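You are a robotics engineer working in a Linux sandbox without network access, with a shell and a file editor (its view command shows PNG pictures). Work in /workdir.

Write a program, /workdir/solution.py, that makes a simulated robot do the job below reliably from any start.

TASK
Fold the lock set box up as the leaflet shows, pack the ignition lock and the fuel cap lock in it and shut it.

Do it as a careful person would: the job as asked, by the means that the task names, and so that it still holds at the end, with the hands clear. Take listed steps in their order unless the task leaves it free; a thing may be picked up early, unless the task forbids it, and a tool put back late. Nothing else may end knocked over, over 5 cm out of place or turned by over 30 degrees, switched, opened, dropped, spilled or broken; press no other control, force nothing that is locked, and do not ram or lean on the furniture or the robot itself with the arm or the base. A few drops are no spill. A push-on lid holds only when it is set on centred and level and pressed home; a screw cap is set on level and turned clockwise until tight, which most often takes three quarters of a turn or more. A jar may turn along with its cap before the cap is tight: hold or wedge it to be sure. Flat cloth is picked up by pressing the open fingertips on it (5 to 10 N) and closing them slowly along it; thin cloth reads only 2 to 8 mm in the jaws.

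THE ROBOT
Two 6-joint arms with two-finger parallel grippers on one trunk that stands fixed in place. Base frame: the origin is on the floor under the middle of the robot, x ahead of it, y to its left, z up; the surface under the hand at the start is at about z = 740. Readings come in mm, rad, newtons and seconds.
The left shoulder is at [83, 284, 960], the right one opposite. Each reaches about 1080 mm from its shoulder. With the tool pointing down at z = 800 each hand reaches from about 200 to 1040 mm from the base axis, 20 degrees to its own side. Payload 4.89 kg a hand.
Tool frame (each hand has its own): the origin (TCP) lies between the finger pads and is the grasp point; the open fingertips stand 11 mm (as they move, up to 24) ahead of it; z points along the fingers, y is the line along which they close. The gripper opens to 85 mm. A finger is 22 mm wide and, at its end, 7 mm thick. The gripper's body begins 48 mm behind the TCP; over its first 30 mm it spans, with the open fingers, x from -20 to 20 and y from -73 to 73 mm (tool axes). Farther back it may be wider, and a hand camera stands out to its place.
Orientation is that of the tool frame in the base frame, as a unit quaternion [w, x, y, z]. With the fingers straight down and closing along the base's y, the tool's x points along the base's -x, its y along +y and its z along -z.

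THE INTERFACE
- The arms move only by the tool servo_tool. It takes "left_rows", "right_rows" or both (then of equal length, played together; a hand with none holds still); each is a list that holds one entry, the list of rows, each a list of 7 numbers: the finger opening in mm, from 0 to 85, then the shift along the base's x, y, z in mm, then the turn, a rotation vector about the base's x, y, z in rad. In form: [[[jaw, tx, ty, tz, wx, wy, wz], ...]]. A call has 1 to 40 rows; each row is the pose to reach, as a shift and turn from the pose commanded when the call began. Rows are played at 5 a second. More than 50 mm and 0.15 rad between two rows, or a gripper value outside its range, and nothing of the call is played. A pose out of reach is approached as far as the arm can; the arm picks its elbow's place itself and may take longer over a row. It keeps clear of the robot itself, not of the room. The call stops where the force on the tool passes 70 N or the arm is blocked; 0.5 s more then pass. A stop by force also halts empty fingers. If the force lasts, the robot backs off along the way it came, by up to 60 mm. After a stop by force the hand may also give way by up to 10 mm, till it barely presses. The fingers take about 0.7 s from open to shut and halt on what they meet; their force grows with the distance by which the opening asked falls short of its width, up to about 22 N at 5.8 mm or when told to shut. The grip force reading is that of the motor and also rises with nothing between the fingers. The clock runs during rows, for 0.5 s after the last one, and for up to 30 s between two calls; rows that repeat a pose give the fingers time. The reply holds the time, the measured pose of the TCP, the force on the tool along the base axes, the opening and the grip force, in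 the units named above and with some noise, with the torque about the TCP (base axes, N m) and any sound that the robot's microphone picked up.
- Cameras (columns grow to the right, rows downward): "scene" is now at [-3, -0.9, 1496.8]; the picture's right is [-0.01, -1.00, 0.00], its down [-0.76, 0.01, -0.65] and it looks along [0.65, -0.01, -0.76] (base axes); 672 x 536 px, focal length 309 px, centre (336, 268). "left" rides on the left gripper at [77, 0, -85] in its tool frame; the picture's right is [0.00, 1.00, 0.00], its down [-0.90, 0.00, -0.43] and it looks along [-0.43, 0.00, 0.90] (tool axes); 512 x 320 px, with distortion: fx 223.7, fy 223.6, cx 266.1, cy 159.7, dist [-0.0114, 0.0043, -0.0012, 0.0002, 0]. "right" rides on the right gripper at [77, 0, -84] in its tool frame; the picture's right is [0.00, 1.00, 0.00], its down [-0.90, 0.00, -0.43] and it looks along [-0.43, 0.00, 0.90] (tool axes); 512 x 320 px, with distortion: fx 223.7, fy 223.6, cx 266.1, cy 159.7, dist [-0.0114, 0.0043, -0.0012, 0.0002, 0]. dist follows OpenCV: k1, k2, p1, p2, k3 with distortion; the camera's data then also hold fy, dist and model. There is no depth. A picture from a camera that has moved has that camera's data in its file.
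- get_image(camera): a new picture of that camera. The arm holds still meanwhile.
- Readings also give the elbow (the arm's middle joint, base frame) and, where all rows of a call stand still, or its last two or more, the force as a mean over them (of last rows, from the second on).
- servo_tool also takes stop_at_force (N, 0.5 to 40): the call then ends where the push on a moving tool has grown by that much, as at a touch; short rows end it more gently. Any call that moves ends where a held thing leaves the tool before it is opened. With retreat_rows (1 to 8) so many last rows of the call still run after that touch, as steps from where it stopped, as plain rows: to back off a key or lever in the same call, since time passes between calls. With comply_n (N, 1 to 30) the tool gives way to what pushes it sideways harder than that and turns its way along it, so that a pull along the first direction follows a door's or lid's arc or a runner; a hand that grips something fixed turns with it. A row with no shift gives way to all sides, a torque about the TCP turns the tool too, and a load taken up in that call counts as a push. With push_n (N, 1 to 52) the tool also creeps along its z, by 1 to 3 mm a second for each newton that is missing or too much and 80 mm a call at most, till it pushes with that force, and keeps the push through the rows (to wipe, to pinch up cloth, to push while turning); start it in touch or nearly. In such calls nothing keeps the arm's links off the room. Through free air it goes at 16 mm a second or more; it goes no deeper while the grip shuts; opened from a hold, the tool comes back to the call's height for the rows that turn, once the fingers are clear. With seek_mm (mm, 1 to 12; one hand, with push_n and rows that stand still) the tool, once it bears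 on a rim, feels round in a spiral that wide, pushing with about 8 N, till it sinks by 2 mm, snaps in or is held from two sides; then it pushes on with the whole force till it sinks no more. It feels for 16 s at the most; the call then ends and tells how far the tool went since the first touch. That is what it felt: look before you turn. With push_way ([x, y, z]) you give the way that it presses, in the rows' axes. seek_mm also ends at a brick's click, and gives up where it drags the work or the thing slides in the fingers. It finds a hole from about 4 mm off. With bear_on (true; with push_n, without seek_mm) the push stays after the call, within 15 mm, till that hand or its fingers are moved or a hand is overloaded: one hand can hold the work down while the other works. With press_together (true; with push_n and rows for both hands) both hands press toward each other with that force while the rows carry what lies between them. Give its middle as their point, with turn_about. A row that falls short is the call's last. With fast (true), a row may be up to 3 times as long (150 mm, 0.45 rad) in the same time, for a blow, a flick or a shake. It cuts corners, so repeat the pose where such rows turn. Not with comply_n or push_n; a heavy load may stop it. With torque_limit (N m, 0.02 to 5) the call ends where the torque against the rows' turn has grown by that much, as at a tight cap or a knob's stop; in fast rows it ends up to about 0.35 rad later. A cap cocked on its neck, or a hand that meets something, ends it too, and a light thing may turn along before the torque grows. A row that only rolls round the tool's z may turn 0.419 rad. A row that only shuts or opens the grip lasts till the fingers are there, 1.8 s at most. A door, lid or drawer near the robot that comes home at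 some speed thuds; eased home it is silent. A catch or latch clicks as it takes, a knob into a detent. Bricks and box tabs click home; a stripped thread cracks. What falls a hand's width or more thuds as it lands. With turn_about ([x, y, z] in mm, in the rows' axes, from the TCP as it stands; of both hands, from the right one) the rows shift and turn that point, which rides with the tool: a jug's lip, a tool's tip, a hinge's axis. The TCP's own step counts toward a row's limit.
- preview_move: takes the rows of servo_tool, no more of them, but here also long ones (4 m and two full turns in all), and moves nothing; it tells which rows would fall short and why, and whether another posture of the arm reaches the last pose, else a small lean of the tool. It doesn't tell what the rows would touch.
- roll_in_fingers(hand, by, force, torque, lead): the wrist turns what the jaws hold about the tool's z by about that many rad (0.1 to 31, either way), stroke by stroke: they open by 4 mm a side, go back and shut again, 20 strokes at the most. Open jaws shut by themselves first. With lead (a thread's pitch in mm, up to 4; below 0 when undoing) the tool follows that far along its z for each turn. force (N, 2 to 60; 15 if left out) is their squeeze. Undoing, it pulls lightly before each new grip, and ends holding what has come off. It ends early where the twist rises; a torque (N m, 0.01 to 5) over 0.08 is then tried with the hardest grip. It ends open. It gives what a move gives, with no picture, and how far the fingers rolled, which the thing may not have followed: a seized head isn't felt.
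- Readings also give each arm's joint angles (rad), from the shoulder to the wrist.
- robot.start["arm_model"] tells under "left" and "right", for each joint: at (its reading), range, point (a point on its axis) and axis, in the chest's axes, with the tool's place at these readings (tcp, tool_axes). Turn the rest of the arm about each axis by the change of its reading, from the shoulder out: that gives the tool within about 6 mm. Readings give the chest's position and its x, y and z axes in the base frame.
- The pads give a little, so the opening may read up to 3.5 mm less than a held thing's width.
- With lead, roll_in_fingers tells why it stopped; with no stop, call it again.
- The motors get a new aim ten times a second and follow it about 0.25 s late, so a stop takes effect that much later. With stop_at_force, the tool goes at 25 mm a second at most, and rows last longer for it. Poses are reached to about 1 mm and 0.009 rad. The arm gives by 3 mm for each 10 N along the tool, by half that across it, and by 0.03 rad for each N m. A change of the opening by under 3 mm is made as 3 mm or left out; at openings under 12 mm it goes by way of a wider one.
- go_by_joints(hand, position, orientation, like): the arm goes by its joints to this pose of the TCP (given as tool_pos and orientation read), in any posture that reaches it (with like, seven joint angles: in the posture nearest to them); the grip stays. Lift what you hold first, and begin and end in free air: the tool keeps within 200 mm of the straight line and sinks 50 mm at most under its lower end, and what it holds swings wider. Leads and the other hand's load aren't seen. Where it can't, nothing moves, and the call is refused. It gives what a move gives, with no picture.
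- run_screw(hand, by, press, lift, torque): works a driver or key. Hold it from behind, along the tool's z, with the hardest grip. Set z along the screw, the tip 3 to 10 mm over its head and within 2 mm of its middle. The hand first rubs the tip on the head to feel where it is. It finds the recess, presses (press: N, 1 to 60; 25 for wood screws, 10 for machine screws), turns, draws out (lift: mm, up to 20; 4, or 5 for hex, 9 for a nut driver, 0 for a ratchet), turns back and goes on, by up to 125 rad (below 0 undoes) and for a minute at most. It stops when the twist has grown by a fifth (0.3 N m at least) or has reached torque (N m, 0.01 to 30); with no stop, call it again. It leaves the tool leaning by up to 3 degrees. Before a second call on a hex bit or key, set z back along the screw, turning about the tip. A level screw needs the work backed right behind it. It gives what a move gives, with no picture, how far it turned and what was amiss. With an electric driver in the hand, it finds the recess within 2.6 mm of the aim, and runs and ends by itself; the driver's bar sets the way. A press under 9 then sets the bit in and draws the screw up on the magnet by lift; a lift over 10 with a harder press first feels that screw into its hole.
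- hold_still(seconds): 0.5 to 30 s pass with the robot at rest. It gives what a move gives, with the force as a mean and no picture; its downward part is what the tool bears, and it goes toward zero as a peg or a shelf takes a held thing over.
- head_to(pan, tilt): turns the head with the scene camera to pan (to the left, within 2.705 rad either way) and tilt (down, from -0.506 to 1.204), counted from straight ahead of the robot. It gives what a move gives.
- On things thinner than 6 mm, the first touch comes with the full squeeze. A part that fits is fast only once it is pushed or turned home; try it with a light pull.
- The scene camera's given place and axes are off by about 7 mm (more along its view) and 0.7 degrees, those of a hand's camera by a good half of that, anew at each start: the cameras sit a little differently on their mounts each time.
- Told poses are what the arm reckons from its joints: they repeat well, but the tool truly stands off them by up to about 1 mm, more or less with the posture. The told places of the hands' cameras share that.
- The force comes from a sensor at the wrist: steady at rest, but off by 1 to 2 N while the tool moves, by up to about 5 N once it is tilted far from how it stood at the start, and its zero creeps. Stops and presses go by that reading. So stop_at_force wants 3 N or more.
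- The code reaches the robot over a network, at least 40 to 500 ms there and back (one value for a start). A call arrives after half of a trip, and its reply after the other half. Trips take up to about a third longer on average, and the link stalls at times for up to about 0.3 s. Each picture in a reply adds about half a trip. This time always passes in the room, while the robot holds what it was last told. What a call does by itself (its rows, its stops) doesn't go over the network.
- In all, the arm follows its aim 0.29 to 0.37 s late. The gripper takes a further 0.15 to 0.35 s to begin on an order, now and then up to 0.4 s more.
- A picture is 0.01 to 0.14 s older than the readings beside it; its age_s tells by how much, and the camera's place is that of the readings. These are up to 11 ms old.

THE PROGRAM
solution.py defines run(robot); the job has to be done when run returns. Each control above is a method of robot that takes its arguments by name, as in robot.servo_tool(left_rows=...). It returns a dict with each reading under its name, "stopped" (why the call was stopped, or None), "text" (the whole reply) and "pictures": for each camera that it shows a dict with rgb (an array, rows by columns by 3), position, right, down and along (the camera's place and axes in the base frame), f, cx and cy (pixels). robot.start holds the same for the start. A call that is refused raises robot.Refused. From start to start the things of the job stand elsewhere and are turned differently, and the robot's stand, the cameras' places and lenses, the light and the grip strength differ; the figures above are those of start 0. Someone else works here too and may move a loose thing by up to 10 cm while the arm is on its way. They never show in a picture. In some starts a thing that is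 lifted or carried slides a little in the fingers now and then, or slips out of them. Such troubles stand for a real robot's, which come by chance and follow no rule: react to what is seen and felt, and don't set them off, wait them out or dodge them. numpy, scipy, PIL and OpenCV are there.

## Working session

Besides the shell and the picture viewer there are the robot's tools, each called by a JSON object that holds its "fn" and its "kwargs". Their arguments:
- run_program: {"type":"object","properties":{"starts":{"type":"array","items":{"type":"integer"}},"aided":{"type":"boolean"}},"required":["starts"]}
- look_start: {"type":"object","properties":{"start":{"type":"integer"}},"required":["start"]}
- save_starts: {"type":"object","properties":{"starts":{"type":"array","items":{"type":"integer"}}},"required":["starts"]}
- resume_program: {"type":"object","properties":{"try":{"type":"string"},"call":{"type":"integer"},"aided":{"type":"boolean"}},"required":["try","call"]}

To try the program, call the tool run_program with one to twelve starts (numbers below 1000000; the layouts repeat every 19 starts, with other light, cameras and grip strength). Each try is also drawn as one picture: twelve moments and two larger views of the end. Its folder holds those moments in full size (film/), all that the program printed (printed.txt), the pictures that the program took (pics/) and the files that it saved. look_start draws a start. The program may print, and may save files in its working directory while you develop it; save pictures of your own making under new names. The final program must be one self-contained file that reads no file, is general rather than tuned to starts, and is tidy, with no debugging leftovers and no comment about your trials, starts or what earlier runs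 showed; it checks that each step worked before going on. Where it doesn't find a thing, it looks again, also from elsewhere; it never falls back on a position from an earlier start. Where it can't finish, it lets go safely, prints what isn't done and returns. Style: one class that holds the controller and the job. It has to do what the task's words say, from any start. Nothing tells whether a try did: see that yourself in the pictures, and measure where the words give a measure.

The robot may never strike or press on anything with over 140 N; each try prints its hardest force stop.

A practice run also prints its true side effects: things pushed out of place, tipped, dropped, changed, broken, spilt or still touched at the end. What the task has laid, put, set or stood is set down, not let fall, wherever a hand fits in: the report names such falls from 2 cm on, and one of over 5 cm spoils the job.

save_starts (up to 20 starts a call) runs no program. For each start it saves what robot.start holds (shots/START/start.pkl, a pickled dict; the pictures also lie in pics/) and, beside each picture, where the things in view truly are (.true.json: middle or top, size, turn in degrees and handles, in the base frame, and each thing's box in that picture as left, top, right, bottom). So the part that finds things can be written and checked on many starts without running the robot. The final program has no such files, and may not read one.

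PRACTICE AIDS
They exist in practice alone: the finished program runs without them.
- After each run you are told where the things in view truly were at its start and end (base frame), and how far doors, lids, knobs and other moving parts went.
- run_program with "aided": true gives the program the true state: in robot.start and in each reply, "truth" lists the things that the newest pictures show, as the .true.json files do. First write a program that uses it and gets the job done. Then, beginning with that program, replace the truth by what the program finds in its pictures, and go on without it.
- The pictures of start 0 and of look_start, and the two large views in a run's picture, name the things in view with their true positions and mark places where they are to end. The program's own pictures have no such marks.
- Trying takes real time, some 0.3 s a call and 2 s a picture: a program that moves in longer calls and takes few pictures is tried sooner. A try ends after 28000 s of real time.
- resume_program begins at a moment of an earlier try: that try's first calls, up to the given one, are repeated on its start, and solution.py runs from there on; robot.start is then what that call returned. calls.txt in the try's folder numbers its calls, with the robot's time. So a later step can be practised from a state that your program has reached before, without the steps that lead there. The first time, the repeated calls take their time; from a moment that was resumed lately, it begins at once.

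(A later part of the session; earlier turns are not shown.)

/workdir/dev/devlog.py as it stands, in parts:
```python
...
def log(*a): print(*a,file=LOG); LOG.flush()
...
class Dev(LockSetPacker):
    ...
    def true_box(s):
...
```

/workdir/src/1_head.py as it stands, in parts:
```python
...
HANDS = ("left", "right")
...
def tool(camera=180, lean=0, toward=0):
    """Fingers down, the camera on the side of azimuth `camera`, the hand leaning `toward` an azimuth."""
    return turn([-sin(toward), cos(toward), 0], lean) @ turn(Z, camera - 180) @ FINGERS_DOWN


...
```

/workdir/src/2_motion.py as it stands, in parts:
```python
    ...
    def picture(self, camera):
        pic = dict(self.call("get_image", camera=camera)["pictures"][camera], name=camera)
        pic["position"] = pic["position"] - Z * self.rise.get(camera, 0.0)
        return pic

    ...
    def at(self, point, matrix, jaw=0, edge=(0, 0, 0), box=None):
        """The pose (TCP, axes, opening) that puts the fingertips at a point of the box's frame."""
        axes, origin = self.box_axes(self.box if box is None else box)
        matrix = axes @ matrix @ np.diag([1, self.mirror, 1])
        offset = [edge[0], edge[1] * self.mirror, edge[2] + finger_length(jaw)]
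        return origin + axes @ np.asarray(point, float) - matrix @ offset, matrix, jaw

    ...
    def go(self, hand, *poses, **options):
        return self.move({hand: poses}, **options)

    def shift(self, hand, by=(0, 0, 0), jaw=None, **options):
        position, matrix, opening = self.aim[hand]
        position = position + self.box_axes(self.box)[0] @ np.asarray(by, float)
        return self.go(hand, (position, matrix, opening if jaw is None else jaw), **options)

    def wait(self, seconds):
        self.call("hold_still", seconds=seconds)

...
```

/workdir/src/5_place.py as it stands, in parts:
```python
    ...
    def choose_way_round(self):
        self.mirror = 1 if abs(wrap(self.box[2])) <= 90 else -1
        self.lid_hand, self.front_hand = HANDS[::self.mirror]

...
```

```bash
        o=f"{s.n} {'<'.join(st[:2])}"
        tb=s.true_box(); ang={SHORT[k[13:]]:v['now'] for k,v in s.truth.items() if 'now' in v}
        if name=='get_image':
            o+=' PIC '+kw['camera']
            s.shots.append(dict(n=s.n,cam=kw['camera'],where=st,box=list(s.box),true=None if tb is None else list(tb),ang=ang,angles=dict(s.angles),mirror=s.mirror,mount=list(s.mounts[kw['camera']]),rise=s.rise.get(kw['camera'],0),edge=s.table_edge,locks={k:v for k,v in s.truth.items() if k in LOCKS},tool=None if kw['camera']=='scene' else [np.array(x).tolist() for x in s.measured(kw['camera'])]))
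            json.dump(s.shots,open('shots.json','w'))
        elif name!='head_to':
            for h,l in((s.lid_hand,'L'),(s.front_hand,'F')):
                if s.tip(h)[2]<125: o+=f" {l}{s.tip(h).round(1)}f{s.force(h).round(0).astype(int)}w{s.opening(h):.0f}"
        if tb is not None:
            d=(tb-s.box)[:2]@s.box_axes(s.box)[0][:2,:2]; o+=f" box({d[0]:.1f},{d[1]:.1f},{wrap(tb[2]-s.box[2]):.1f})"+(f"t{s.truth['lock set box']['tilt']}" if s.truth['lock set box']['tilt'] else '')
        o+=' '+' '.join(f"{k}={v:.0f}" for k,v in sorted(ang.items()) if abs(v)>.7)
        if r.get('stopped'): o+=' STOP '+r['stopped'][:110]
        for l in r['text'].split('\n'):
            if any(w in l for w in('heard','short')): o+=' | '+l[:150]
        log(re.sub(r'\[ +','[',re.sub(r' +',' ',o))); return r
def _wrap(name):
    fn=getattr(LockSetPacker,name)
    def wrapped(s,*a,**k):
        r=fn(s,*a,**k)
        def short(x):
            if isinstance(x,dict): return {k:short(v) for k,v in x.items()} if 'rgb' not in x else 'pic'
            if isinstance(x,(list,tuple)): return [short(v) for v in (x if len(x)<8 else x[-1:])]
            if isinstance(x,np.ndarray): return x.round(1).tolist() if x.size<7 else '.'
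            return round(float(x),2) if isinstance(x,(float,np.floating)) else x
        log('   #',name,short(r), short(s.loose) if name=='map_table' else short(s.rise) if name=='feel_table' else short(s.mounts) if name=='calibrate' else '',s.table_edge if name=='map_table' else ''); return r
    setattr(Dev,name,wrapped)
for _n in ('fit_box','plan_slide','see_lock','map_table','feel_table','calibrate','pry','measure_angle','measure_angles','in_hand','lid_state','locks_inside'):
    if hasattr(LockSetPacker,_n): _wrap(_n)
def run(robot):
    d=Dev(robot)
    try: d.run()
    except Exception: log(traceback.format_exc()); print(traceback.format_exc()[-600:])
    log('time',d.reply['time'])
E
cat > mk <<'E'
#!/bin/bash
cd /workdir; if [ "$1" = final ]; then cat src/[0-9]*.py > solution.py; else cat src/[0-9]*.py dev/devlog.py $1 > solution.py; fi; python3 -m py_compile solution.py && wc -l solution.py
E
chmod +x mk; ./mk; sed -i "s/s.table_z=740.; //; s/s.angles={}/s.angles={}; s.calibrated=False; s.shoulders={'left':np.array([60,420.]),'right':np.array([60,-420.])}/" dev/h.py
cat > dev/t2.py <<'E'
exec(open('/workdir/dev/h.py').read())
from truth import things
TR=json.load(open('dev/truth.json'))['pose']; ims=[]
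for n,f in [(n,f'runs/028_start{n}/pics/002_scene' if n in (3,8,16,18) else f'shots/{n}/pics/000_scene') for n in range(19)]:
    s=mk(); s.box=np.array([700.,0,0]); p=pic(f)
    ok=s.search_box(p); s.box=np.array(TR[n]); s.fit_mounts([],p) if 0 else None; s.calibrated=True; s.fit_mounts([],p); T=things(n); L=[np.array(T[k]['centre'][:2]) for k in('ignition lock','fuel cap lock')]
    s.loose=[b for b in s.loose if min(np.linalg.norm(b['middle']-l) for l in L)<40]
    s.choose_way_round(); t=time.time(); path,grip,blocking,room=s.plan_slide()
    print(n,s.table_edge,[(int(min(np.linalg.norm(b['middle']-l) for l in L)),int(b['length'])) for b in s.loose],path[-1],{k:v[0] for k,v in grip.items()},len(blocking),round(time.time()-t,1))
    im=s.top_view(p,MAP)[0]; im[s.clearance==0]*=[1,.5,.5]; im[room==0]*=[.7,.7,1.2]; im=np.clip(im,0,255)
    for (pt,nr),col in zip(grip.values(),([255,255,0],[0,255,255])):
        for b in path: q=(s.in_base(np.add(pt,np.multiply(nr,11)),b)-MAP[0,0])/3; cv2.circle(im,(int(q[1]),int(q[0])),2,col,-1)
    for b in blocking: q=(b['middle']-MAP[0,0])/3; cv2.circle(im,(int(q[1]),int(q[0])),15,(255,0,255),2)
    ims.append(cv2.resize(im[::-1,::-1][:,50:-50],None,fx=.85,fy=.85))
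grid(ims,5)
E
python3 dev/t2.py
```

```text
1133 solution.py
0 444.0 [(5, 101), (5, 59)] [615. -65.  -0.] {'right': (0, -170), 'left': (0, 284.5)} 0 0.3
1 444.0 [(7, 96), (7, 61)] [ 615.   65. -180.] {'right': (-140, 40), 'left': (140, 40)} 1 0.3
2 495.0 [(4, 65), (10, 97)] [666. -65.   0.] {'right': (0, -170), 'left': (0, 284.5)} 1 0.2
3 495.0 [(11, 109), (6, 61)] [666.  45. 180.] {'left': (-140, 0), 'right': (140, 0)} 1 0.3
4 444.0 [(7, 105), (7, 62)] [ 615.   85. -180.] {'left': (0, -170), 'right': (0, 284.5)} 0 0.2
5 543.0 [(9, 113), (7, 58)] [714. -65.   0.] {'right': (0, -170), 'left': (0, 284.5)} 0 0.2
6 444.0 [(8, 106), (8, 59)] [615.  65. 180.] {'left': (0, -170), 'right': (0, 284.5)} 1 0.2
7 543.0 [(8, 60), (11, 113)] [714. -45.   0.] {'right': (0, -170), 'left': (0, 284.5)} 0 0.2
8 546.0 [(6, 107), (10, 56)] [ 717.   65. -180.] {'left': (0, -170), 'right': (0, 284.5)} 0 0.2
9 543.0 [(10, 105), (9, 68)] [ 714.   65. -180.] {'right': (-140, 40), 'left': (140, 40)} 0 0.3
10 546.0 [(7, 114), (6, 62)] [717.  25. 180.] {'left': (-140, 0), 'right': (140, 0)} 2 0.3
11 546.0 [(6, 56)] [717.  65. 180.] {'left': (0, -170), 'right': (0, 284.5)} 0 0.2
12 444.0 [(4, 58), (7, 111)] [615. -45.   0.] {'right': (0, -170), 'left': (0, 284.5)} 1 0.3
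13 546.0 [(6, 115), (8, 59)] [717.  65. 180.] {'left': (0, -170), 'right': (0, 284.5)} 1 0.3
14 495.0 [(9, 102), (6, 64)] [666. -65.   0.] {'right': (0, -170), 'left': (0, 284.5)} 2 0.2
15 444.0 [(9, 107), (6, 57)] [615. -65.   0.] {'right': (0, -170), 'left': (0, 284.5)} 1 0.3
16 396.0 [(6, 63), (9, 105)] [567. -25.  -0.] {'right': (0, -170), 'left': (0, 284.5)} 1 0.2
17 543.0 [(7, 54)] [ 714.   65. -180.] {'left': (0, -170), 'right': (0, 284.5)} 0 0.3
18 447.0 [(10, 63), (6, 105)] [618.  65. 180.] {'left': (0, -170), 'right': (0, 284.5)} 1 0.2
```

View /workdir/v/a.png

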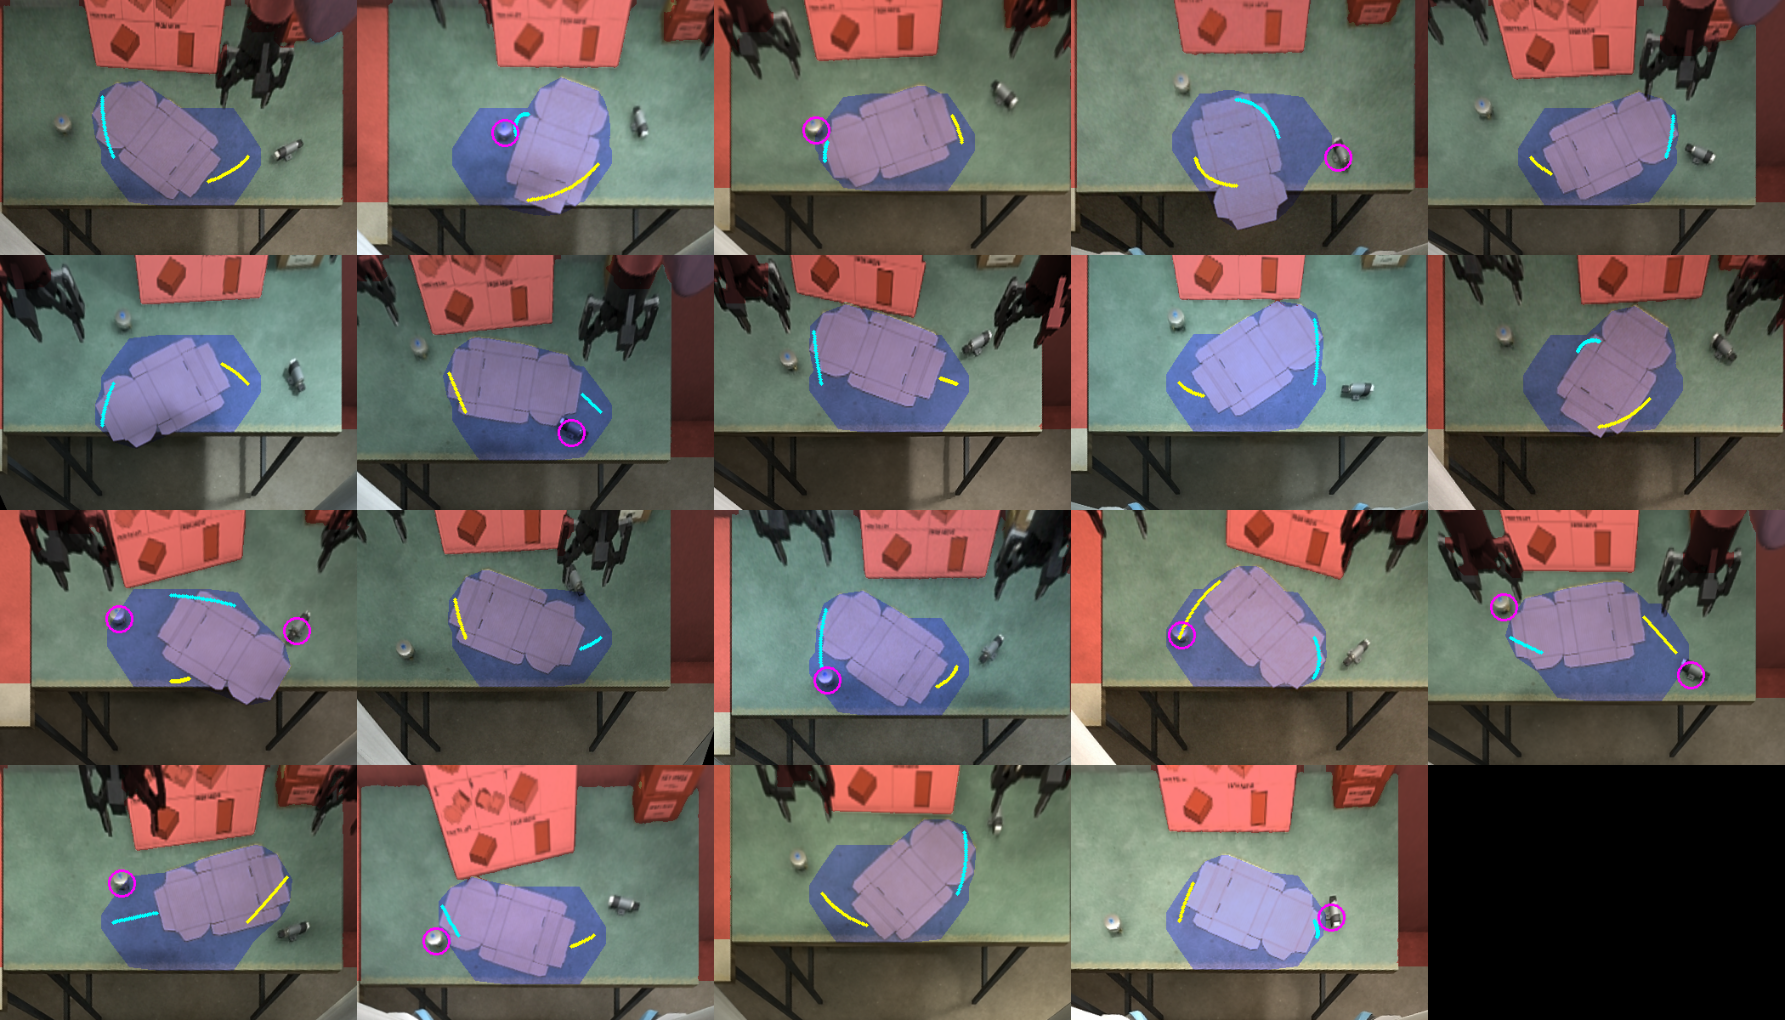

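{"fn": "run_program", "kwargs": {"starts": [0,4], "aided": true}}

```text
start 0: the program ran to its end; ended at 599 s after 236 calls; force stops 0; side effects: none; picture: runs/029_start0/film.png
truly, at the start (base frame, mm): lock set box middle [642.0, 36.0, 741.0], turned -38.0 degrees; ignition lock middle [626.0, -381.0, 757.0], turned 118.0 degrees; lock set box inside top [643.0, 37.0, 743.0], turned -38.0 degrees; fuel cap lock middle [712.0, 395.0, 756.0], turned 177.0 degrees; lock set box inner wall middle [550.0, -80.0, 741.0], turned to 0.0 degrees (shut 90.0, open 0.0); lock set box wall top middle [567.0, -59.0, 741.0], turned to -0.0 degrees (shut 90.0, open 0.0); lock set box front wall middle [584.0, -37.0, 741.0], turned to -0.0 degrees (shut 90.0, open 0.0); lock set box right front ear middle [674.0, -110.0, 741.0], turned to -0.0 degrees (shut 90.0, open 0.0); lock set box left front ear middle [493.0, 33.0, 741.0], turned to -0.0 degrees (shut 90.0, open 0.0); lock set box right side middle [733.0, -36.0, 741.0], turned to 0.0 degrees (shut 90.0, open 0.0); lock set box left side middle [551.0, 108.0, 741.0], turned to 0.0 degrees (shut 90.0, open 0.0); lock set box left lid wing middle [674.0, 245.0, 741.0], turned to 0.0 degrees (shut 90.0, open 0.0); lock set box lid flap middle [807.0, 243.0, 741.0], turned to 0.0 degrees (shut 90.0, open 0.0); lock set box back wall middle [700.0, 109.0, 741.0], turned to -0.0 degrees (shut 90.0, open 0.0); lock set box left back ear middle [609.0, 180.0, 741.0], turned to 0.0 degrees (shut 90.0, open 0.0); lock set box lid middle [755.0, 178.0, 741.0], turned to -0.0 degrees (shut 90.0, open 0.0)
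truly, at the end (base frame, mm): lock set box middle [608.0, -60.0, 741.0], turned -1.0 degrees; ignition lock middle [584.0, -52.0, 760.0], turned -131.0 degrees; lock set box inside top [608.0, -59.0, 743.0], turned -1.0 degrees; fuel cap lock middle [658.0, -56.0, 759.0], turned 177.0 degrees
truly, parts that move: lock set box inner wall turns from 90 (shut) to 0 (open) degrees: 0 at the start, -0.1 to 122.8 on the way, 68.1 at the end; lock set box wall top turns from 90 (shut) to 0 (open) degrees: -0 at the start, -0 to 61.2 on the way, 33 at the end; lock set box front wall turns from 90 (shut) to 0 (open) degrees: -0 at the start, -0 to 90.8 on the way, 48 at the end; lock set box right front ear turns from 90 (shut) to 0 (open) degrees: -0 at the start, -14.9 to 145.3 on the way, 84.4 at the end; lock set box left front ear turns from 90 (shut) to 0 (open) degrees: -0 at the start, -18.4 to 146.9 on the way, 85.3 at the end; lock set box right side turns from 90 (shut) to 0 (open) degrees: 0 at the start, 0 to 141.7 on the way, 84.5 at the end; lock set box left side turns from 90 (shut) to 0 (open) degrees: 0 at the start, 0 to 142.6 on the way, 85.1 at the end; lock set box left lid wing turns from 90 (shut) to 0 (open) degrees: 0 at the start, 0 to 158.3 on the way, 94.5 at the end
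Stopped because the hands' cameras do not find the box. Not done: shutting the lid.

start 4: the program ran to its end; ended at 612 s after 282 calls; force stops 0; side effects: none; picture: runs/029_start4/film.png
truly, at the start (base frame, mm): lock set box middle [634.0, 33.0, 741.0], turned -155.0 degrees; ignition lock middle [613.0, -323.0, 757.0], turned -116.0 degrees; lock set box inside top [634.0, 31.0, 743.0], turned -155.0 degrees; fuel cap lock middle [769.0, 421.0, 756.0], turned -151.0 degrees; lock set box right back ear middle [568.0, -100.0, 741.0], turned to 0.0 degrees (shut 90.0, open 0.0); lock set box right lid wing middle [617.0, -179.0, 741.0], turned to 0.0 degrees (shut 90.0, open 0.0); lock set box right side middle [529.0, -17.0, 741.0], turned to 0.0 degrees (shut 90.0, open 0.0); lock set box back wall middle [673.0, -52.0, 741.0], turned to -0.0 degrees (shut 90.0, open 0.0); lock set box lid middle [711.0, -132.0, 741.0], turned to -0.0 degrees (shut 90.0, open 0.0); lock set box lid flap middle [746.0, -207.0, 741.0], turned to 0.0 degrees (shut 90.0, open 0.0); lock set box inner wall middle [571.0, 166.0, 741.0], turned to 0.0 degrees (shut 90.0, open 0.0); lock set box right front ear middle [489.0, 69.0, 741.0], turned to -0.0 degrees (shut 90.0, open 0.0); lock set box wall top middle [582.0, 142.0, 741.0], turned to -0.0 degrees (shut 90.0, open 0.0); lock set box left front ear middle [698.0, 168.0, 741.0], turned to -0.0 degrees (shut 90.0, open 0.0); lock set box front wall middle [594.0, 117.0, 741.0], turned to -0.0 degrees (shut 90.0, open 0.0); lock set box left lid wing middle [807.0, -90.0, 741.0], turned to 0.0 degrees (shut 90.0, open 0.0)
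truly, at the end (base frame, mm): lock set box middle [797.0, 288.0, 761.0], turned 131.0 degrees; ignition lock middle [584.0, 80.0, 757.0], turned 130.0 degrees; lock set box inside top [796.0, 287.0, 763.0], turned 131.0 degrees; fuel cap lock middle [769.0, 421.0, 756.0], turned -150.0 degrees; lock set box right side middle [734.0, 358.0, 785.0], turned to 83.7 degrees (shut 90.0, open 0.0); lock set box right back ear middle [699.0, 293.0, 781.0], turned to 83.4 degrees (shut 90.0, open 0.0); lock set box right lid wing middle [601.0, 232.0, 764.0], turned to 94.7 degrees (shut 90.0, open 0.0)
truly, parts that move: lock set box right back ear turns from 90 (shut) to 0 (open) degrees: 0 at the start, -16.4 to 145.4 on the way, 83.4 at the end; lock set box right lid wing turns from 90 (shut) to 0 (open) degrees: 0 at the start, 0 to 158.7 on the way, 94.7 at the end; lock set box right side turns from 90 (shut) to 0 (open) degrees: 0 at the start, 0 to 142 on the way, 83.7 at the end; lock set box back wall turns from 90 (shut) to 0 (open) degrees: -0 at the start, -0.8 to 1.5 on the way, 1.1 at the end; lock set box lid turns from 90 (shut) to 0 (open) degrees: -0 at the start, -0.8 to 1.4 on the way, 0.3 at the end; lock set box lid flap turns from 90 (shut) to 0 (open) degrees: 0 at the start, 0 to 102.6 on the way, 19.4 at the end; lock set box inner wall turns from 90 (shut) to 0 (open) degrees: 0 at the start, -0.3 to 124.1 on the way, 71.8 at the end; lock set box right front ear turns from 90 (shut) to 0 (open) degrees: -0 at the start, -16.5 to 143.3 on the way, 83 at the end
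Stopped because the fuel cap lock could not be packed. Not done: packing the fuel cap lock, shutting the lid.
```

```bash
cd /workdir && head -150 runs/029_start0/log.txt | sed -E 's/ (Lf|Rf|Lb|Rb|Ls|Rs)=[0-9]+/&/g' | cut -c1-210 | awk 'NR<=48 || /#/ || /fold_front/'
```

```text
1 stand_aside:225<survey box(-58.0,36.0,-38.0) 
2 survey:495<locate_box box(-58.0,36.0,-38.0) 
3 survey:496<locate_box PIC scene box(-58.0,36.0,-38.0) 
   # fit_box [[641.6, 55.7, -37.6], 1.0]  
   # map_table None [{'middle': [622.6, -361.3], 'length': 102.39, 'heading': 122.07}, {'middle': [714.8, 421.6], 'length': 68.53, 'heading': 35.85}] 444.0
4 look_from:238<look_at_box box(12.4,-15.3,-0.8) 
5 look_from:239<look_at_box PIC left box(12.4,-15.3,-0.8) 
6 look_from:239<look_at_box PIC right box(12.4,-15.3,-0.8) 
   # fit_box [[640.0, 37.3, -38.2], 0.71]  
   # fit_box [[640.4, 35.7, -38.5], 0.92]  
   # fit_box [[640.4, 35.7, -38.5], 1.0]  
   # map_table None [{'middle': [618.2, -381.6], 'length': 103.91, 'heading': 121.47}, {'middle': [714.7, 395.6], 'length': 68.99, 'heading': 34.01}] 444.0
7 feel_table:571<lay_out_blank L[-202.4 127.1 49.5]f[0 0 1]w0 box(1.1,1.3,-0.0) 
8 feel_table:572<lay_out_blank L[-202.5 127.1 -0.4]f[0 0 1]w0 box(1.1,1.3,-0.0) STOP stopped in row 19 (left hand): the force on the tool changed by as much as was asked; the commanded pose now l
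9 feel_table:575<lay_out_blank L[-202.8 127.1 49.5]f[1 -1 0]w0 box(1.1,1.3,-0.0) 
10 stand_aside:225<feel_table box(1.1,1.3,0.0) 
11 feel_table:571<lay_out_blank F[117.1 -270.3 50.3]f[0 0 0]w0 box(1.0,1.2,0.0) 
12 feel_table:572<lay_out_blank F[116.9 -270.4 -0.3]f[0 0 1]w0 box(1.0,1.2,0.0) STOP stopped in row 20 (right hand): the force on the tool changed by as much as was asked; the commanded pose now 
13 feel_table:575<lay_out_blank F[116.9 -270.5 50.1]f[0 0 -1]w0 box(1.0,1.2,0.0) 
14 stand_aside:225<feel_table box(1.1,1.3,0.5) 
   # feel_table None {'left': -0.44, 'right': -0.34} 
   # plan_slide [[[615.0, -65.0, 0.0]], {'right': [[0, -170], [0, -1]], 'left': [[0, 284.5], [0, 1]]}, [], '.']  
15 slide_blank:651<lay_out_blank L[0.2 305.4 59.9]f[0 0 1]w0 F[-0.1 -191.2 59.6]f[0 0 1]w0 box(1.1,1.3,0.0) 
16 slide_blank:652<lay_out_blank PIC right box(1.1,1.3,0.0) 
17 slide_blank:652<lay_out_blank PIC left box(1.1,1.3,0.0) 
   # fit_box [[641.3, 36.5, -38.5], 0.98]  
18 slide_blank:654<lay_out_blank L[-0.4 305.3 12. ]f[0 0 1]w0 F[0.1 -190.9 12.1]f[0 0 0]w0 box(1.1,1.3,0.0) 
19 slide_blank:655<lay_out_blank L[-0.5 295.6 0. ]f[1 5 2]w0 F[-0.3 -181.2 -0.1]f[0 -7 4]w0 box(1.3,0.1,0.1) 
20 slide_blank:657<lay_out_blank L[-141.2 137.1 -0.1]f[-3 6 2]w0 F[155.2 -236.2 0. ]f[2 -4 3]w0 box(44.3,-93.5,38.4) 
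21 slide_blank:659<lay_out_blank L[-0.8 303.8 9.4]f[0 0 1]w0 F[0.3 -189. 10.2]f[0 0 0]w0 box(1.9,-0.1,-0.0) 
22 slide_blank:660<lay_out_blank box(1.9,-0.1,-0.0) 
23 stand_aside:225<survey box(2.0,-0.0,0.0) 
24 survey:495<locate_box box(2.0,-0.0,0.0) 
25 survey:496<locate_box PIC scene box(2.0,-0.0,0.0) 
   # fit_box [[615.4, -64.9, 0.1], 1.0]  
   # map_table None [{'middle': [617.4, -381.1], 'length': 103.47, 'heading': 120.43}, {'middle': [715.9, 398.0], 'length': 63.79, 'heading': 37.19}] 444.0
26 look_from:238<look_at_box box(1.5,-0.2,-0.1) 
27 look_from:239<look_at_box PIC left box(1.5,-0.2,-0.1) 
28 look_from:239<look_at_box PIC right box(1.5,-0.2,-0.1) 
   # fit_box [[615.2, -65.0, -0.1], 0.97]  
   # fit_box [[615.6, -63.7, -0.1], 0.97]  
   # fit_box [[615.6, -63.7, -0.1], 1.0]  
   # map_table None [{'middle': [616.6, -378.9], 'length': 102.94, 'heading': 120.7}, {'middle': [718.5, 398.6], 'length': 64.14, 'heading': 36.16}] 444.0
29 stand_aside:225<calibrate box(1.4,-1.3,0.1) 
30 calibrate:539<lay_out_blank box(1.3,-1.4,0.1) 
31 look_from:238<calibrate box(1.3,-1.4,0.1) 
32 look_from:239<calibrate PIC left box(1.3,-1.4,0.1) 
33 look_from:238<calibrate box(1.3,-1.4,0.1) 
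   # fit_box [[615.8, -64.2, -0.2], 0.92]  
   # calibrate True {'scene': [-0.5, 2.9, 4.0, 0.1, 1.1, 0.5], 'left': [1.6, 1.1, 2.8, -0.2, -0.3, -0.1], 'right': [-1.0, -1.4, 2.6, -0.1, -0.2, -0.1]} 
   # fit_box [[615.9, -64.1, -0.1], 0.97]  
   # pry [-89.9, -25.0]  
   # pry [91.7, -25.0]  
   # fit_box [[615.0, -63.1, -0.2], 0.96]  
   # fit_box [[615.0, -62.9, -0.2], 0.96]  
   # fit_box [[614.8, -63.2, -0.2], 0.94]  
108 fold_front:784 F[0.1 -200.2 119.9]f[1 1 0]w0 box(0.7,-0.9,0.1) Lb=85 Lf=85 Rb=83 Rf=84
109 hold_down:686<fold_front L[0.1 -92. 13.8]f[0 -1 0]w0 F[0.1 -200.4 119.8]f[1 1 0]w0 box(0.7,-1.0,0.0) Lb=85 Lf=85 Ls=82 Rb=83 Rf=84 Rs=81
110 hold_down:688<fold_front L[-0.1 -92.4 4.9]f[-7 3 24]w0 F[-0.4 -200. 120.4]f[0 1 0]w0 box(0.7,-1.4,0.0) Lb=85 Lf=85 Ls=82 Rb=83 Rf=84 Rs=81
111 hold_down:692<fold_front L[0. -92.4 4.9]f[0 -2 23]w0 F[-0.2 -200.1 120.3]f[1 1 0]w0 box(0.7,-1.4,0.0) Lb=85 Lf=85 Ls=82 Rb=83 Rf=84 Rs=81
112 pry:707<fold_front L[0. -92.3 5. ]f[0 -2 23]w0 F[-0.1 -189.2 9.7]f[0 0 0]w0 box(0.7,-1.4,0.0) Lb=85 Lf=85 Ls=82 Rb=83 Rf=84 Rs=81
113 pry:709<fold_front L[0.1 -91.8 4.6]f[0 0 23]w0 F[0.2 -181.4 -0.2]f[0 -12 2]w0 box(0.7,-0.8,0.1) Lb=85 Lf=85 Ls=82 Rb=83 Rf=84 Rs=81
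114 pry:715<fold_front L[0.1 -91.4 4.6]f[0 2 23]w0 F[0.4 -181. -0.1]f[0 -13 2]w0 box(0.7,-0.1,0.0) Lb=85 Lf=85 Ls=82 Rb=83 Rf=84 Rs=81
115 pry:718<fold_front L[0. -90.4 4.7]f[-1 3 23]w0 F[-0.3 -152. 40.9]f[0 -4 1]w0 box(0.7,0.2,0.1) I=46 Lb=85 Lf=85 Ls=82 Rb=83 Rf=84 Rs=81 T=22
116 pry:719<fold_front L[0. -90.4 4.7]f[-1 3 23]w0 F[-0.5 -194.7 10.7]f[0 0 0]w0 box(0.7,0.2,0.1) I=19 Lb=85 Lf=85 Ls=82 Rb=83 Rf=84 Rs=81 T=6
   # pry [0.0, -121.2]  
117 fold_front:787 L[0. -90.5 4.7]f[-1 2 23]w0 F[-0.6 -210.4 14.8]f[0 1 0]w0 box(0.7,0.2,0.1) I=19 Lb=85 Lf=85 Ls=82 Rb=83 Rf=84 Rs=81 T=6
118 let_go:754<fold_front L[-0.2 -48.7 109.6]f[-1 -1 0]w0 F[0.1 -210.2 14.1]f[0 2 0]w0 box(0.3,0.6,0.2) I=19 Lb=85 Lf=85 Ls=82 Rb=83 Rf=84 Rs=81 T=6
119 hold_down:686<fold_front L[-0.2 44.7 14. ]f[0 -1 0]w0 F[0.1 -210.4 14.1]f[0 1 0]w0 box(0.3,0.6,0.2) I=19 Lb=85 Lf=85 Ls=82 Rb=83 Rf=84 Rs=81 T=6
120 hold_down:688<fold_front L[-0.3 44.6 4.8]f[-6 0 22]w0 F[-0.4 -210.4 14.5]f[0 1 0]w0 box(0.3,0.6,0.2) I=19 Lb=85 Lf=85 Ls=82 Rb=83 Rf=84 Rs=81 T=6
121 hold_down:692<fold_front L[-0.2 44.6 4.9]f[0 -1 22]w0 F[-0.3 -210.4 14.4]f[0 1 0]w0 box(0.4,0.4,0.1) I=19 Lb=85 Lf=85 Ls=82 Rb=83 Rf=84 Rs=81 T=6
122 fold_front:792 L[-0.2 44.6 4.9]f[0 -1 22]w0 F[-0.8 -200. 14.5]f[-1 1 0]w0 box(0.4,0.6,0.1) I=19 Lb=85 Lf=85 Ls=82 Rb=83 Rf=84 Rs=81 T=6
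123 fold_front:793 L[-0.3 44.6 4.9]f[0 -1 22]w0 F[-0.8 -69.7 80. ]f[0 -1 0]w0 box(0.3,0.7,0.1) F=78 I=32 Lb=85 Lf=87 Ls=82 Rb=83 Rf=87 Rs=81 T=15
124 fold_front:794 L[-0.3 44.6 4.9]f[0 0 22]w0 F[0.2 -48.8 75.4]f[-1 -2 1]w0 box(0.3,0.7,0.1) F=91 I=34 Lb=85 Lf=92 Ls=82 Rb=83 Rf=92 Rs=81 T=17
125 fold_front:795 L[-0.3 44.7 4.9]f[0 0 22]w0 F[-0.3 -149.8 84. ]f[0 2 0]w0 box(0.3,0.7,0.2) F=44 I=21 Lb=85 Lf=85 Ls=82 Rb=83 Rf=84 Rs=81 T=8
126 fold_front:803 L[-0.3 44.7 4.9]f[0 -1 22]w0 F[39.8 -176.8 70.2]f[0 1 0]w56 box(0.3,0.7,0.2) F=44 I=21 Lb=85 Lf=85 Ls=82 Rb=83 Rf=84 Rs=81 T=8
```

```bash
cd /workdir && for n in 0 4; do grep -E "fold_front:8[0-9][0-9]|let_go.*front" runs/029_start$n/log.txt | sed -E 's/ (Lf|Rf|Lb|Rb)=[0-9]+//g; s/fold_front//' | cut -c1-170; grep "# calib" runs/029_start$n/log.txt; done
```

```text
118 let_go:754< L[-0.2 -48.7 109.6]f[-1 -1 0]w0 F[0.1 -210.2 14.1]f[0 2 0]w0 box(0.3,0.6,0.2) I=19 Ls=82 Rs=81 T=6
126 :803 L[-0.3 44.7 4.9]f[0 -1 22]w0 F[39.8 -176.8 70.2]f[0 1 0]w56 box(0.3,0.7,0.2) F=44 I=21 Ls=82 Rs=81 T=8
127 :804 L[-0.3 44.7 4.9]f[0 -1 22]w0 F[39.9 -77. 68.5]f[-1 -1 0]w56 box(0.3,0.7,0.2) F=91 I=29 Ls=81 Rs=80 T=13
128 :805 L[-0.2 44.7 4.9]f[1 0 21]w0 F[39.8 -53.1 35.9]f[-2 3 17]w36 box(0.3,0.9,0.2) F=90 I=97 Ls=83 Rs=83 T=30
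129 :806 L[-0.2 44.7 4.9]f[2 -1 21]w0 F[39.8 -58.6 33. ]f[-5 5 31]w26 box(0.3,0.7,0.2) F=89 I=108 Ls=85 Rs=85 T=36
130 let_go:754< L[-0.2 59.6 109.8]f[0 0 -1]w0 F[40.2 -62.1 22.2]f[0 1 9]w18 box(0.3,-0.3,0.1) F=89 I=113 Ls=87 Rs=87 T=48
131 :808 L[-0.1 59.6 109.6]f[-1 0 -1]w0 F[39.7 -66. 18.1]f[0 0 2]w10 box(0.0,0.2,0.2) F=91 I=123 Ls=88 Rs=88 T=56
132 :809 L[-0.1 59.6 109.6]f[-1 0 -1]w0 F[39.7 -66. 17.8]f[0 0 1]w9 box(0.0,0.2,0.2) F=91 I=121 Ls=88 Rs=88 T=59
133 :815 L[-46.5 -65.5 64.8]f[0 -1 2]w0 F[39.7 -65.8 17.8]f[0 1 1]w9 box(0.0,0.2,0.2) F=90 I=120 Ls=88 Rs=88 T=59
134 :817 L[-46.1 -65.3 60. ]f[0 -1 5]w0 F[39.7 -65.9 17.8]f[0 1 1]w9 box(0.0,0.2,0.2) F=90 I=120 Ls=88 Rs=88 T=59
135 :817 L[-46.1 -65.4 59.8]f[0 0 10]w0 F[39.7 -65.9 17.7]f[1 0 1]w9 box(0.0,0.2,0.2)t1 F=90 I=120 Ls=88 Rs=88 T=59
136 :817 L[-46.2 -65.6 59.7]f[-1 1 15]w0 F[39.7 -66. 17.7]f[1 0 0]w9 box(0.0,0.2,0.2)t1 F=90 I=120 Ls=88 Rs=88 T=60
137 :817 L[-46.2 -66.1 59.6]f[-2 2 21]w0 F[39.7 -66. 17.7]f[2 -1 0]w9 box(0.0,0.2,0.2)t1 F=90 I=119 Ls=88 Rs=88 T=60
138 :817 L[-46.2 -66.3 59.5]f[-2 3 27]w0 F[39.7 -66.1 17.7]f[2 -1 0]w9 box(-0.3,0.1,0.4)t1 F=90 I=119 Ls=88 Rs=88 T=60
139 :817 L[-46.2 -66.3 59.4]f[-3 3 32]w0 F[39.8 -66. 17.7]f[3 -1 0]w9 box(-0.2,-0.0,0.5)t1 F=90 I=119 Ls=88 Rs=88 T=61
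140 :817 L[-46.2 -66.5 59.3]f[-3 3 38]w0 F[39.8 -66.1 17.6]f[3 -1 0]w9 box(-0.4,-0.0,0.4)t1 F=90 I=118 Ls=88 Rs=88 T=61
141 :820 L[-55. 99.5 100.4]f[0 -1 2]w0 F[39.8 -65.7 17.7]f[0 1 0]w9 box(-0.0,0.2,0.4) F=90 I=118 Ls=88 Rs=88 T=61
142 :821 L[-55. 99.4 100.3]f[0 -1 2]w0 F[39.7 -65.6 19.2]f[0 1 1]w30 box(-0.0,-6.8,-0.3) F=88 I=102 Ls=88 Rs=88 T=48
143 :822 L[-54.9 99.4 100.3]f[0 -2 2]w0 F[39.7 -66. 98.4]f[0 1 -1]w30 box(2.1,-15.6,-0.1)t13 B=1 F=86 I=97 Lid=1 Ls=88 Rs=88 T=43
   # calibrate True {'scene': [-0.5, 2.9, 4.0, 0.1, 1.1, 0.5], 'left': [1.6, 1.1, 2.8, -0.2, -0.3, -0.1], 'right': [-1.0, -1.4, 2.6, -0.1, -0.2, -0.1]} 
120 let_go:754< L[0.1 -47.6 109.4]f[0 -1 -1]w0 F[-0.2 -210.1 14.1]f[0 -1 0]w0 box(-0.4,2.7,-0.0) I=22 Ls=81 Rs=82 T=2
128 :803 L[0. 45.2 4.6]f[-1 -1 23]w0 F[39.7 -176.7 71.3]f[-1 -1 0]w56 box(-0.2,2.7,-0.2) F=43 I=24 Ls=81 Rs=81 T=4
129 :804 L[0. 45.2 4.6]f[-1 -2 22]w0 F[39.7 -77. 69.4]f[0 -4 0]w56 box(-0.2,2.7,-0.2) F=89 I=34 Ls=81 Rs=80 T=9
130 :805 L[0. 45.2 4.6]f[0 -2 22]w0 F[39.5 -53.5 31.8]f[0 2 9]w36 box(-0.2,2.7,-0.2) F=90 I=118 Ls=85 Rs=85 T=18
131 :806 L[-0.1 45.2 4.6]f[0 -2 22]w0 F[39.7 -58. 28.5]f[-3 10 21]w20 box(-0.2,2.7,-0.2) F=90 I=119 Ls=86 Rs=86 T=33
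132 let_go:754< L[-0.5 45.4 9.1]f[0 -1 0]w0 F[39.5 -61.6 21.9]f[0 0 1]w19 box(-0.4,-0.3,0.3) F=90 I=122 Ls=87 Rs=87 T=38 STOP stopped in row 1 (left hand): the held thing
133 let_go:754< L[-0.8 60.2 109.6]f[-1 -2 -1]w0 F[39.8 -61.8 22. ]f[0 0 0]w19 box(-0.3,-0.4,0.2) F=90 I=122 Ls=87 Rs=87 T=38
134 :808 L[-0.6 59.9 109.6]f[0 -1 -1]w0 F[40.2 -65.2 21.7]f[0 -1 2]w12 box(0.3,-0.6,0.1)t1 B=-1 F=90 I=124 Ls=87 Rs=87 T=48
135 :809 L[-0.6 60. 109.6]f[-1 -2 -1]w0 F[40.2 -64.8 21.2]f[0 -1 2]w9 box(0.3,1.4,0.1)t1 F=91 I=123 Ls=88 Rs=88 T=56
136 :815 L[-46.3 -65.8 64.7]f[1 0 0]w0 F[40.1 -64.4 21.1]f[0 1 1]w9 box(0.1,1.7,0.2)t1 F=91 I=121 Ls=88 Rs=88 T=58
137 :817 L[-46.2 -65.8 59.8]f[1 0 2]w0 F[40.1 -64.5 21.1]f[0 0 1]w9 box(0.3,1.7,0.1)t1 F=91 I=121 Ls=88 Rs=88 T=59
138 :817 L[-46.1 -65.9 59.2]f[1 1 7]w0 F[40.1 -64.5 21.1]f[1 0 1]w9 box(0.3,1.7,0.1)t1 F=91 I=121 Ls=88 Rs=88 T=59
139 :817 L[-46.1 -66.1 58.8]f[0 2 13]w0 F[40.1 -64.5 21. ]f[0 0 0]w9 box(0.3,1.7,0.1)t1 F=90 I=120 Ls=88 Rs=88 T=59
140 :817 L[-46.2 -66.1 58.8]f[0 1 17]w0 F[40.1 -64.5 21. ]f[1 0 0]w9 box(0.3,1.6,0.0)t1 F=90 I=120 Ls=88 Rs=88 T=59
141 :817 L[-46.2 -66.3 58.5]f[0 1 22]w0 F[40.1 -64.5 21. ]f[1 0 0]w9 box(-0.1,1.6,0.1)t1 F=90 I=120 Ls=88 Rs=88 T=59
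142 :817 L[-46.2 -66.5 58.5]f[-1 3 28]w0 F[40.1 -64.5 21. ]f[2 -1 -1]w9 box(-0.1,1.6,0.1)t1 F=90 I=120 Ls=88 Rs=88 T=60
143 :817 L[-46. -68.7 57.2]f[0 -2 30]w0 F[40.1 -64.3 21. ]f[2 0 0]w9 box(-0.1,1.6,0.1) F=90 I=120 Ls=88 Rs=88 T=60
144 :820 L[-55.5 100.4 99.5]f[2 0 -1]w0 F[40.1 -64.4 21. ]f[0 0 0]w9 box(0.3,1.7,0.3) F=90 I=120 Ls=88 Rs=88 T=60
145 :821 L[-55.5 99.9 99.6]f[2 0 -1]w0 F[40. -64.2 22.5]f[0 0 1]w30 box(0.2,-3.5,0.6) F=88 I=103 Ls=88 Rs=88 T=47
146 :822 L[-55.4 99.9 99.5]f[2 0 -1]w0 F[39.8 -64.4 102. ]f[0 0 -1]w31 box(0.9,-15.1,0.5)t14 B=2 F=85 I=94 Lid=1 Ls=88 Rs=88 T=41
   # calibrate True {'scene': [4.1, 2.2, 2.3, 0.0, 0.3, 0.1], 'left': [-0.6, 0.4, 2.5, -0.4, 0.5, -0.0], 'right': [-0.2, -0.6, -1.7, 0.5, -0.1, 0.3]} 
```

```bash
cd /workdir && for r in 015 016 017; do echo $r; sed -E 's/ (Lf|Rf|Lb|Rb|Ls|Rs)=[0-9]+//g; s/ +/ /g' runs/${r}_start0/log.txt | tail -22 | head -17 | cut -c1-170; done
```

```text
015
1 L[ 0.3 44. 4.5] F[ 0.8 -3.4 20.3] w0 F[ -0.4 -210.8 14.3] F[-0.2 1.2 -0.2] w0 box(0,0,0,t0) I=24 T=1
2 L[ 0.3 44.1 4.3] F[-3.2 -0.5 36.1] w0 F[ -0.6 -210.8 14.6] F[-0.1 1.5 -0.2] w0 box(0,0,0,t0) I=24 T=1
3 L[ 0.4 44.1 4.3] F[-3.3 -0.2 36.3] w0 F[ 0.3 -200. 14.2] F[-0.5 0.5 0.2] w0 box(0,0,0,t0) I=24 T=1
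4 up L[ 0.5 44.1 4.3] F[-2.9 -0.4 36.2] w0 F[ 0.3 -69.6 80.5] F[ 0.5 -0.7 0.3] w0 box(0,0,0,t0) F=78 I=39 T=9
5 over L[ 0.5 44.1 4.3] F[-2.6 -0.2 35.9] w0 F[ -0. -48.7 74.5] F[-1.6 -1.8 1.3] w0 box(0,0,0,t0) F=91 I=43 T=11
6 rel L[ 0.5 44.1 4.3] F[-2.6 -0.1 36.2] w0 F[ 0.2 -150.3 83.4] F[-0.2 1.7 -0.2] w0 box(0,0,0,t0) F=44 I=25 T=3
7 L[ 0.6 44.1 4.3] F[-2.6 -0.3 36.2] w0 F[ 1. -176.1 70.2] F[-0.4 1.3 0.4] w57 box(0,0,0,t0) F=44 I=25 T=3
8 in L[ 0.6 44.1 4.3] F[-2.3 -0.5 36. ] w0 F[ 0.7 -96.5 68.5] F[-1.1 -0.3 1.4] w57 box(0,0,0,t0) F=77 I=38 T=8
9 over L[ 0.6 44.1 4.3] F[-2.6 0.1 36.3] w0 F[ 0.5 -76.2 68.3] F[ 0.4 -1.1 0.5] w57 box(0,0,0,t0) F=91 I=36 T=8
10 roll60 L[ 0.6 44.1 4.3] F[-2.2 -0. 36.2] w0 F[ 0.9 -61.6 63.7] F[ 1.6 -1.7 1.7] w58 box(0,0,0,t0) F=91 I=44 T=12
11 roll75 L[ 0.8 44.1 4.3] F[-2. -0.2 36. ] w0 F[ 0.5 -55.3 56.5] F[-1.5 -0.3 3.7] w56 box(0,0,0,t0) F=92 I=54 T=15
12 roll90 L[ 0.8 44.1 4.3] F[-1.8 -0.1 36.1] w0 F[ 0.6 -50.9 48. ] F[-1.2 -0.1 4.8] w49 box(0,0,0,t0) F=92 I=72 T=16
15 roll105 L[ 0.8 44.1 4.3] F[-1.7 -0.4 35.9] w0 F[ 0.8 -50.3 42.5] F[-1.7 1.1 7.2] w46 box(0,0,0,t0) F=91 I=87 T=15
16 roll120 L[ 0.8 44.1 4.9] F[-3.4 0.7 6. ] w0 F[ 1.2 -51.9 36. ] F[-0.8 1. 3.6] w40 box(0,0,0,t0) F=91 I=106 T=14 STOP stopped in row 2 (right hand): the held thing left
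17 roll135 L[ 1.3 44.1 5.3] F[-0.2 -0.7 1.3] w0 F[ 0.7 -53.6 30.6] F[1.3 2.4 2.7] w34 box(0,0,0,t0) F=89 I=112 T=16 STOP stopped in row 2 (right hand): the held thing lef
20 roll150 L[ 1.2 44.4 5.3] F[-0.5 -0.6 1. ] w0 F[ 0.7 -57.3 27.7] F[-0.6 3.3 12.2] w28 box(0,-1,0,t0) F=90 I=118 T=21
21 roll165 L[ 1.2 44.3 5.4] F[-0.3 -0.9 1.2] w0 F[ 0.8 -60.9 24.1] F[-0.8 5.9 13.1] w24 box(-0,-2,0,t0) F=90 I=120 T=29
016
1 L[ 1.8 40.5 5.5] F[-0.6 0.3 0.8] w0 F[ 0.3 -66.2 17.2] F[ 1.5 -2.4 4.6] w9 box(0,0,0,t0) F=91 I=121 T=58
2 down L[ 1.7 40.5 5.5] F[-0.2 0.2 0.5] w0 F[ 0.6 -65.4 16.9] F[-1. -3.2 7. ] w9 box(0,1,0,t0) F=91 I=121 T=59
3 down L[ 1.6 40.4 5.6] F[-0.4 -0.2 0.6] w0 F[ 0.6 -65.3 16.8] F[-2.2 -1.8 12.9] w9 box(0,1,0,t0) F=90 I=120 T=59
4 down L[ 1.6 40.4 5.6] F[-0.2 -0.3 0.2] w0 F[ 0.6 -65.3 16.8] F[-3.4 -2.6 18.6] w9 box(0,1,0,t0) F=90 I=120 T=60
5 down L[ 1.6 40.4 5.6] F[-0.3 0. 0.3] w0 F[ 0.6 -65.2 16.7] F[-5.3 -3.3 23.3] w9 box(0,1,0,t0) F=90 I=119 T=60
6 down L[ 1.3 40.4 5.7] F[-0.4 -0.3 0.1] w0 F[ 1. -65.3 16. ] F[-6. -3.2 28.7] w9 box(0,1,0,t0) F=90 I=119 T=60
7 L[ 1.4 40.4 5.7] F[-0.3 -0.3 -0. ] w0 F[ 1.2 -65.2 15.9] F[-5.7 -3.3 28.6] w9 box(0,1,0,t0) F=90 I=118 T=61
9 L[ 2. 40.4 5.5] F[0.2 0.1 0.8] w0 F[ 2.1 -64.9 17. ] F[0.3 1.3 1.6] w30 box(1,-2,0,t0) F=88 I=106 T=50
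10 L[ 1.7 40.6 5.4] F[-0.7 -1. 0.4] w0 F[ 0.7 -65.2 84.9] F[ 0.3 0.3 -0.1] w30 box(1,-8,-0,t0) F=52 I=72 T=34
017
1 L[ 0.5 44.1 4.3] F[-2.6 -0.1 36.2] w0 F[ 0.2 -150.2 83.2] F[-0.2 1.7 -0.2] w0 box(0,0,0,t0) F=44 I=25 T=3
2 L[ 0.5 44.1 4.3] F[-7.4 0.2 52.4] w0 F[ -0.1 -150.2 83.5] F[-0.3 1.4 -0.1] w0 box(0,0,0,t0) F=44 I=25 T=3
3 L[ 0.7 44.1 4.3] F[-6.8 0.4 52.5] w0 F[ 40. -176.3 70.6] F[-0.3 1. -0.2] w57 box(0,0,0,t0) F=44 I=25 T=3
4 in L[ 0.8 44.1 4.2] F[-6.5 0.1 52.3] w0 F[ 40.6 -76.3 69.1] F[-0.4 -0.8 0.4] w56 box(0,0,0,t0) F=91 I=35 T=8
5 roll L[ 1.1 44.1 4.2] F[-5.2 0.1 51.8] w0 F[ 41.2 -53.8 34.8] F[-1.2 -1.1 15.1] w36 box(0,0,0,t0) F=91 I=111 T=17
6 roll L[ 1.1 44.1 4.2] F[-4.5 -0.7 50.9] w0 F[ 41.3 -59.9 32.1] F[-4.8 2.9 27.2] w22 box(0,0,0,t0) F=89 I=114 T=29
7 L[-2.8 60.3 83.9] F[-0.3 -1. -0.4] w0 F[ 42.4 -61.4 25.6] F[-0.9 -1. 14.3] w19 box(0,0,0,t0) F=90 I=115 T=42
8 pinch L[-2.4 60.3 83.7] F[-0.3 -1.1 0. ] w0 F[ 41.5 -65.3 19. ] F[ 1.4 -0.3 3.1] w11 box(0,0,0,t1) B=-1 F=91 I=123 T=53
9 L[-2.4 60.3 83.7] F[-0.4 -1.1 -0.3] w0 F[ 41.3 -65.7 18.1] F[ 0.5 -0.3 2.7] w9 box(-1,-0,0,t0) B=-1 F=91 I=121 T=58
10 L[-47.5 -63.9 59.2] F[-2.4 7.7 22.6] w0 F[ 42.1 -66.5 18.2] F[ 2.8 -3.3 0.6] w9 box(-0,-0,0,t2) B=-1 F=90 I=120 T=60
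11 press L[-47.4 -64.5 59. ] F[-4.5 8.2 35.3] w0 F[ 42.1 -66.7 18.2] F[ 4.1 -3.8 -0.1] w10 box(-0,-1,1,t2) B=-1 F=90 I=119 T=60
12 press L[-47.5 -65. 58.6] F[-5.1 9. 41.4] w0 F[ 42.2 -66.7 18.1] F[ 4.4 -4.4 -0.1] w10 box(-1,-1,1,t2) B=-1 F=90 I=119 T=61
13 press L[-47.4 -65.4 58.4] F[-5.7 10.3 49.6] w0 F[ 42.2 -66.9 18.1] F[ 4.7 -4.6 0.1] w10 box(-1,-1,1,t2) B=-1 F=90 I=118 T=62
14 press L[-47.4 -64.7 56.3] F[-6.2 11.8 55.2] w0 F[ 42.2 -66.8 18.1] F[ 5.5 -4.4 -0.1] w10 box(-1,-1,1,t2) B=-1 F=90 I=98 T=83 | heard: click, click
15 press L[-47.3 -64. 54.1] F[-7.6 14.7 57.9] w0 F[ 42.1 -67.1 17.9] F[ 5.5 -5.6 0. ] w10 box(-1,-1,1,t2) B=-1 F=90 I=91 T=90
16 press L[-47.3 -64.1 53.6] F[-8.6 16.1 65.2] w0 F[ 42.2 -67.2 17.8] F[ 6.5 -6.2 -0.2] w10 box(-1,-2,1,t2) B=-1 F=90 I=86 T=94
18 L[-56.9 100.8 83.8] F[-0.7 -1.7 1.6] w0 F[ 41.2 -65.3 18.1] F[-0.3 0.1 2.1] w10 box(-1,1,0,t0) F=90 I=86 T=94
```

```bash
cd /workdir && cat > dev/res.py <<'E'


def resumed(robot,angles=None,shots=None):
    s=Dev(robot); s.angles=dict(angles or {})
    for h in HANDS:
        if s.aim[h][2]<4: s.aim[h]=s.aim[h][:2]+(0,)
    s.picture('scene'); s.box=s.true_box(); s.choose_way_round(); s.calibrated=True
    return s
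E
cat > dev/exp.py <<'E'
def run(robot):
    s=resumed(robot); hand,holder=s.front_hand,s.lid_hand
    s.go(hand, s.at((40, -65.5, 18), tool(),7)); s.wait(1)
    def press(z): return s.at((-55, -65.5, z), tool(180, 35, 180), edge=(11, 0, 0))
    s.go(holder, s.at((-55, 60, 100), tool(180, 35, 180)), press(75), press(58))
    for z in range(49, 20, -3):
        s.go(holder, press(z), step=2)
        if s.sounds.count("click") >= 2: break
    s.go(holder, press(75), s.at((-55, 100, 100), tool(180, 35, 180)))
    s.shift(hand, jaw=30); s.wait(2)
E
./mk "dev/res.py dev/exp.py"; cat > lg <<'E'
#!/bin/bash
# lg [pattern-to-drop] : newest run's log
d=$(ls -d /workdir/runs/* | tail -1); echo $d; sed -E "s/ (${1:-XX})=-?[0-9]+//g" $d/log.txt | cut -c1-200
E
```

```text
1151 solution.py
```

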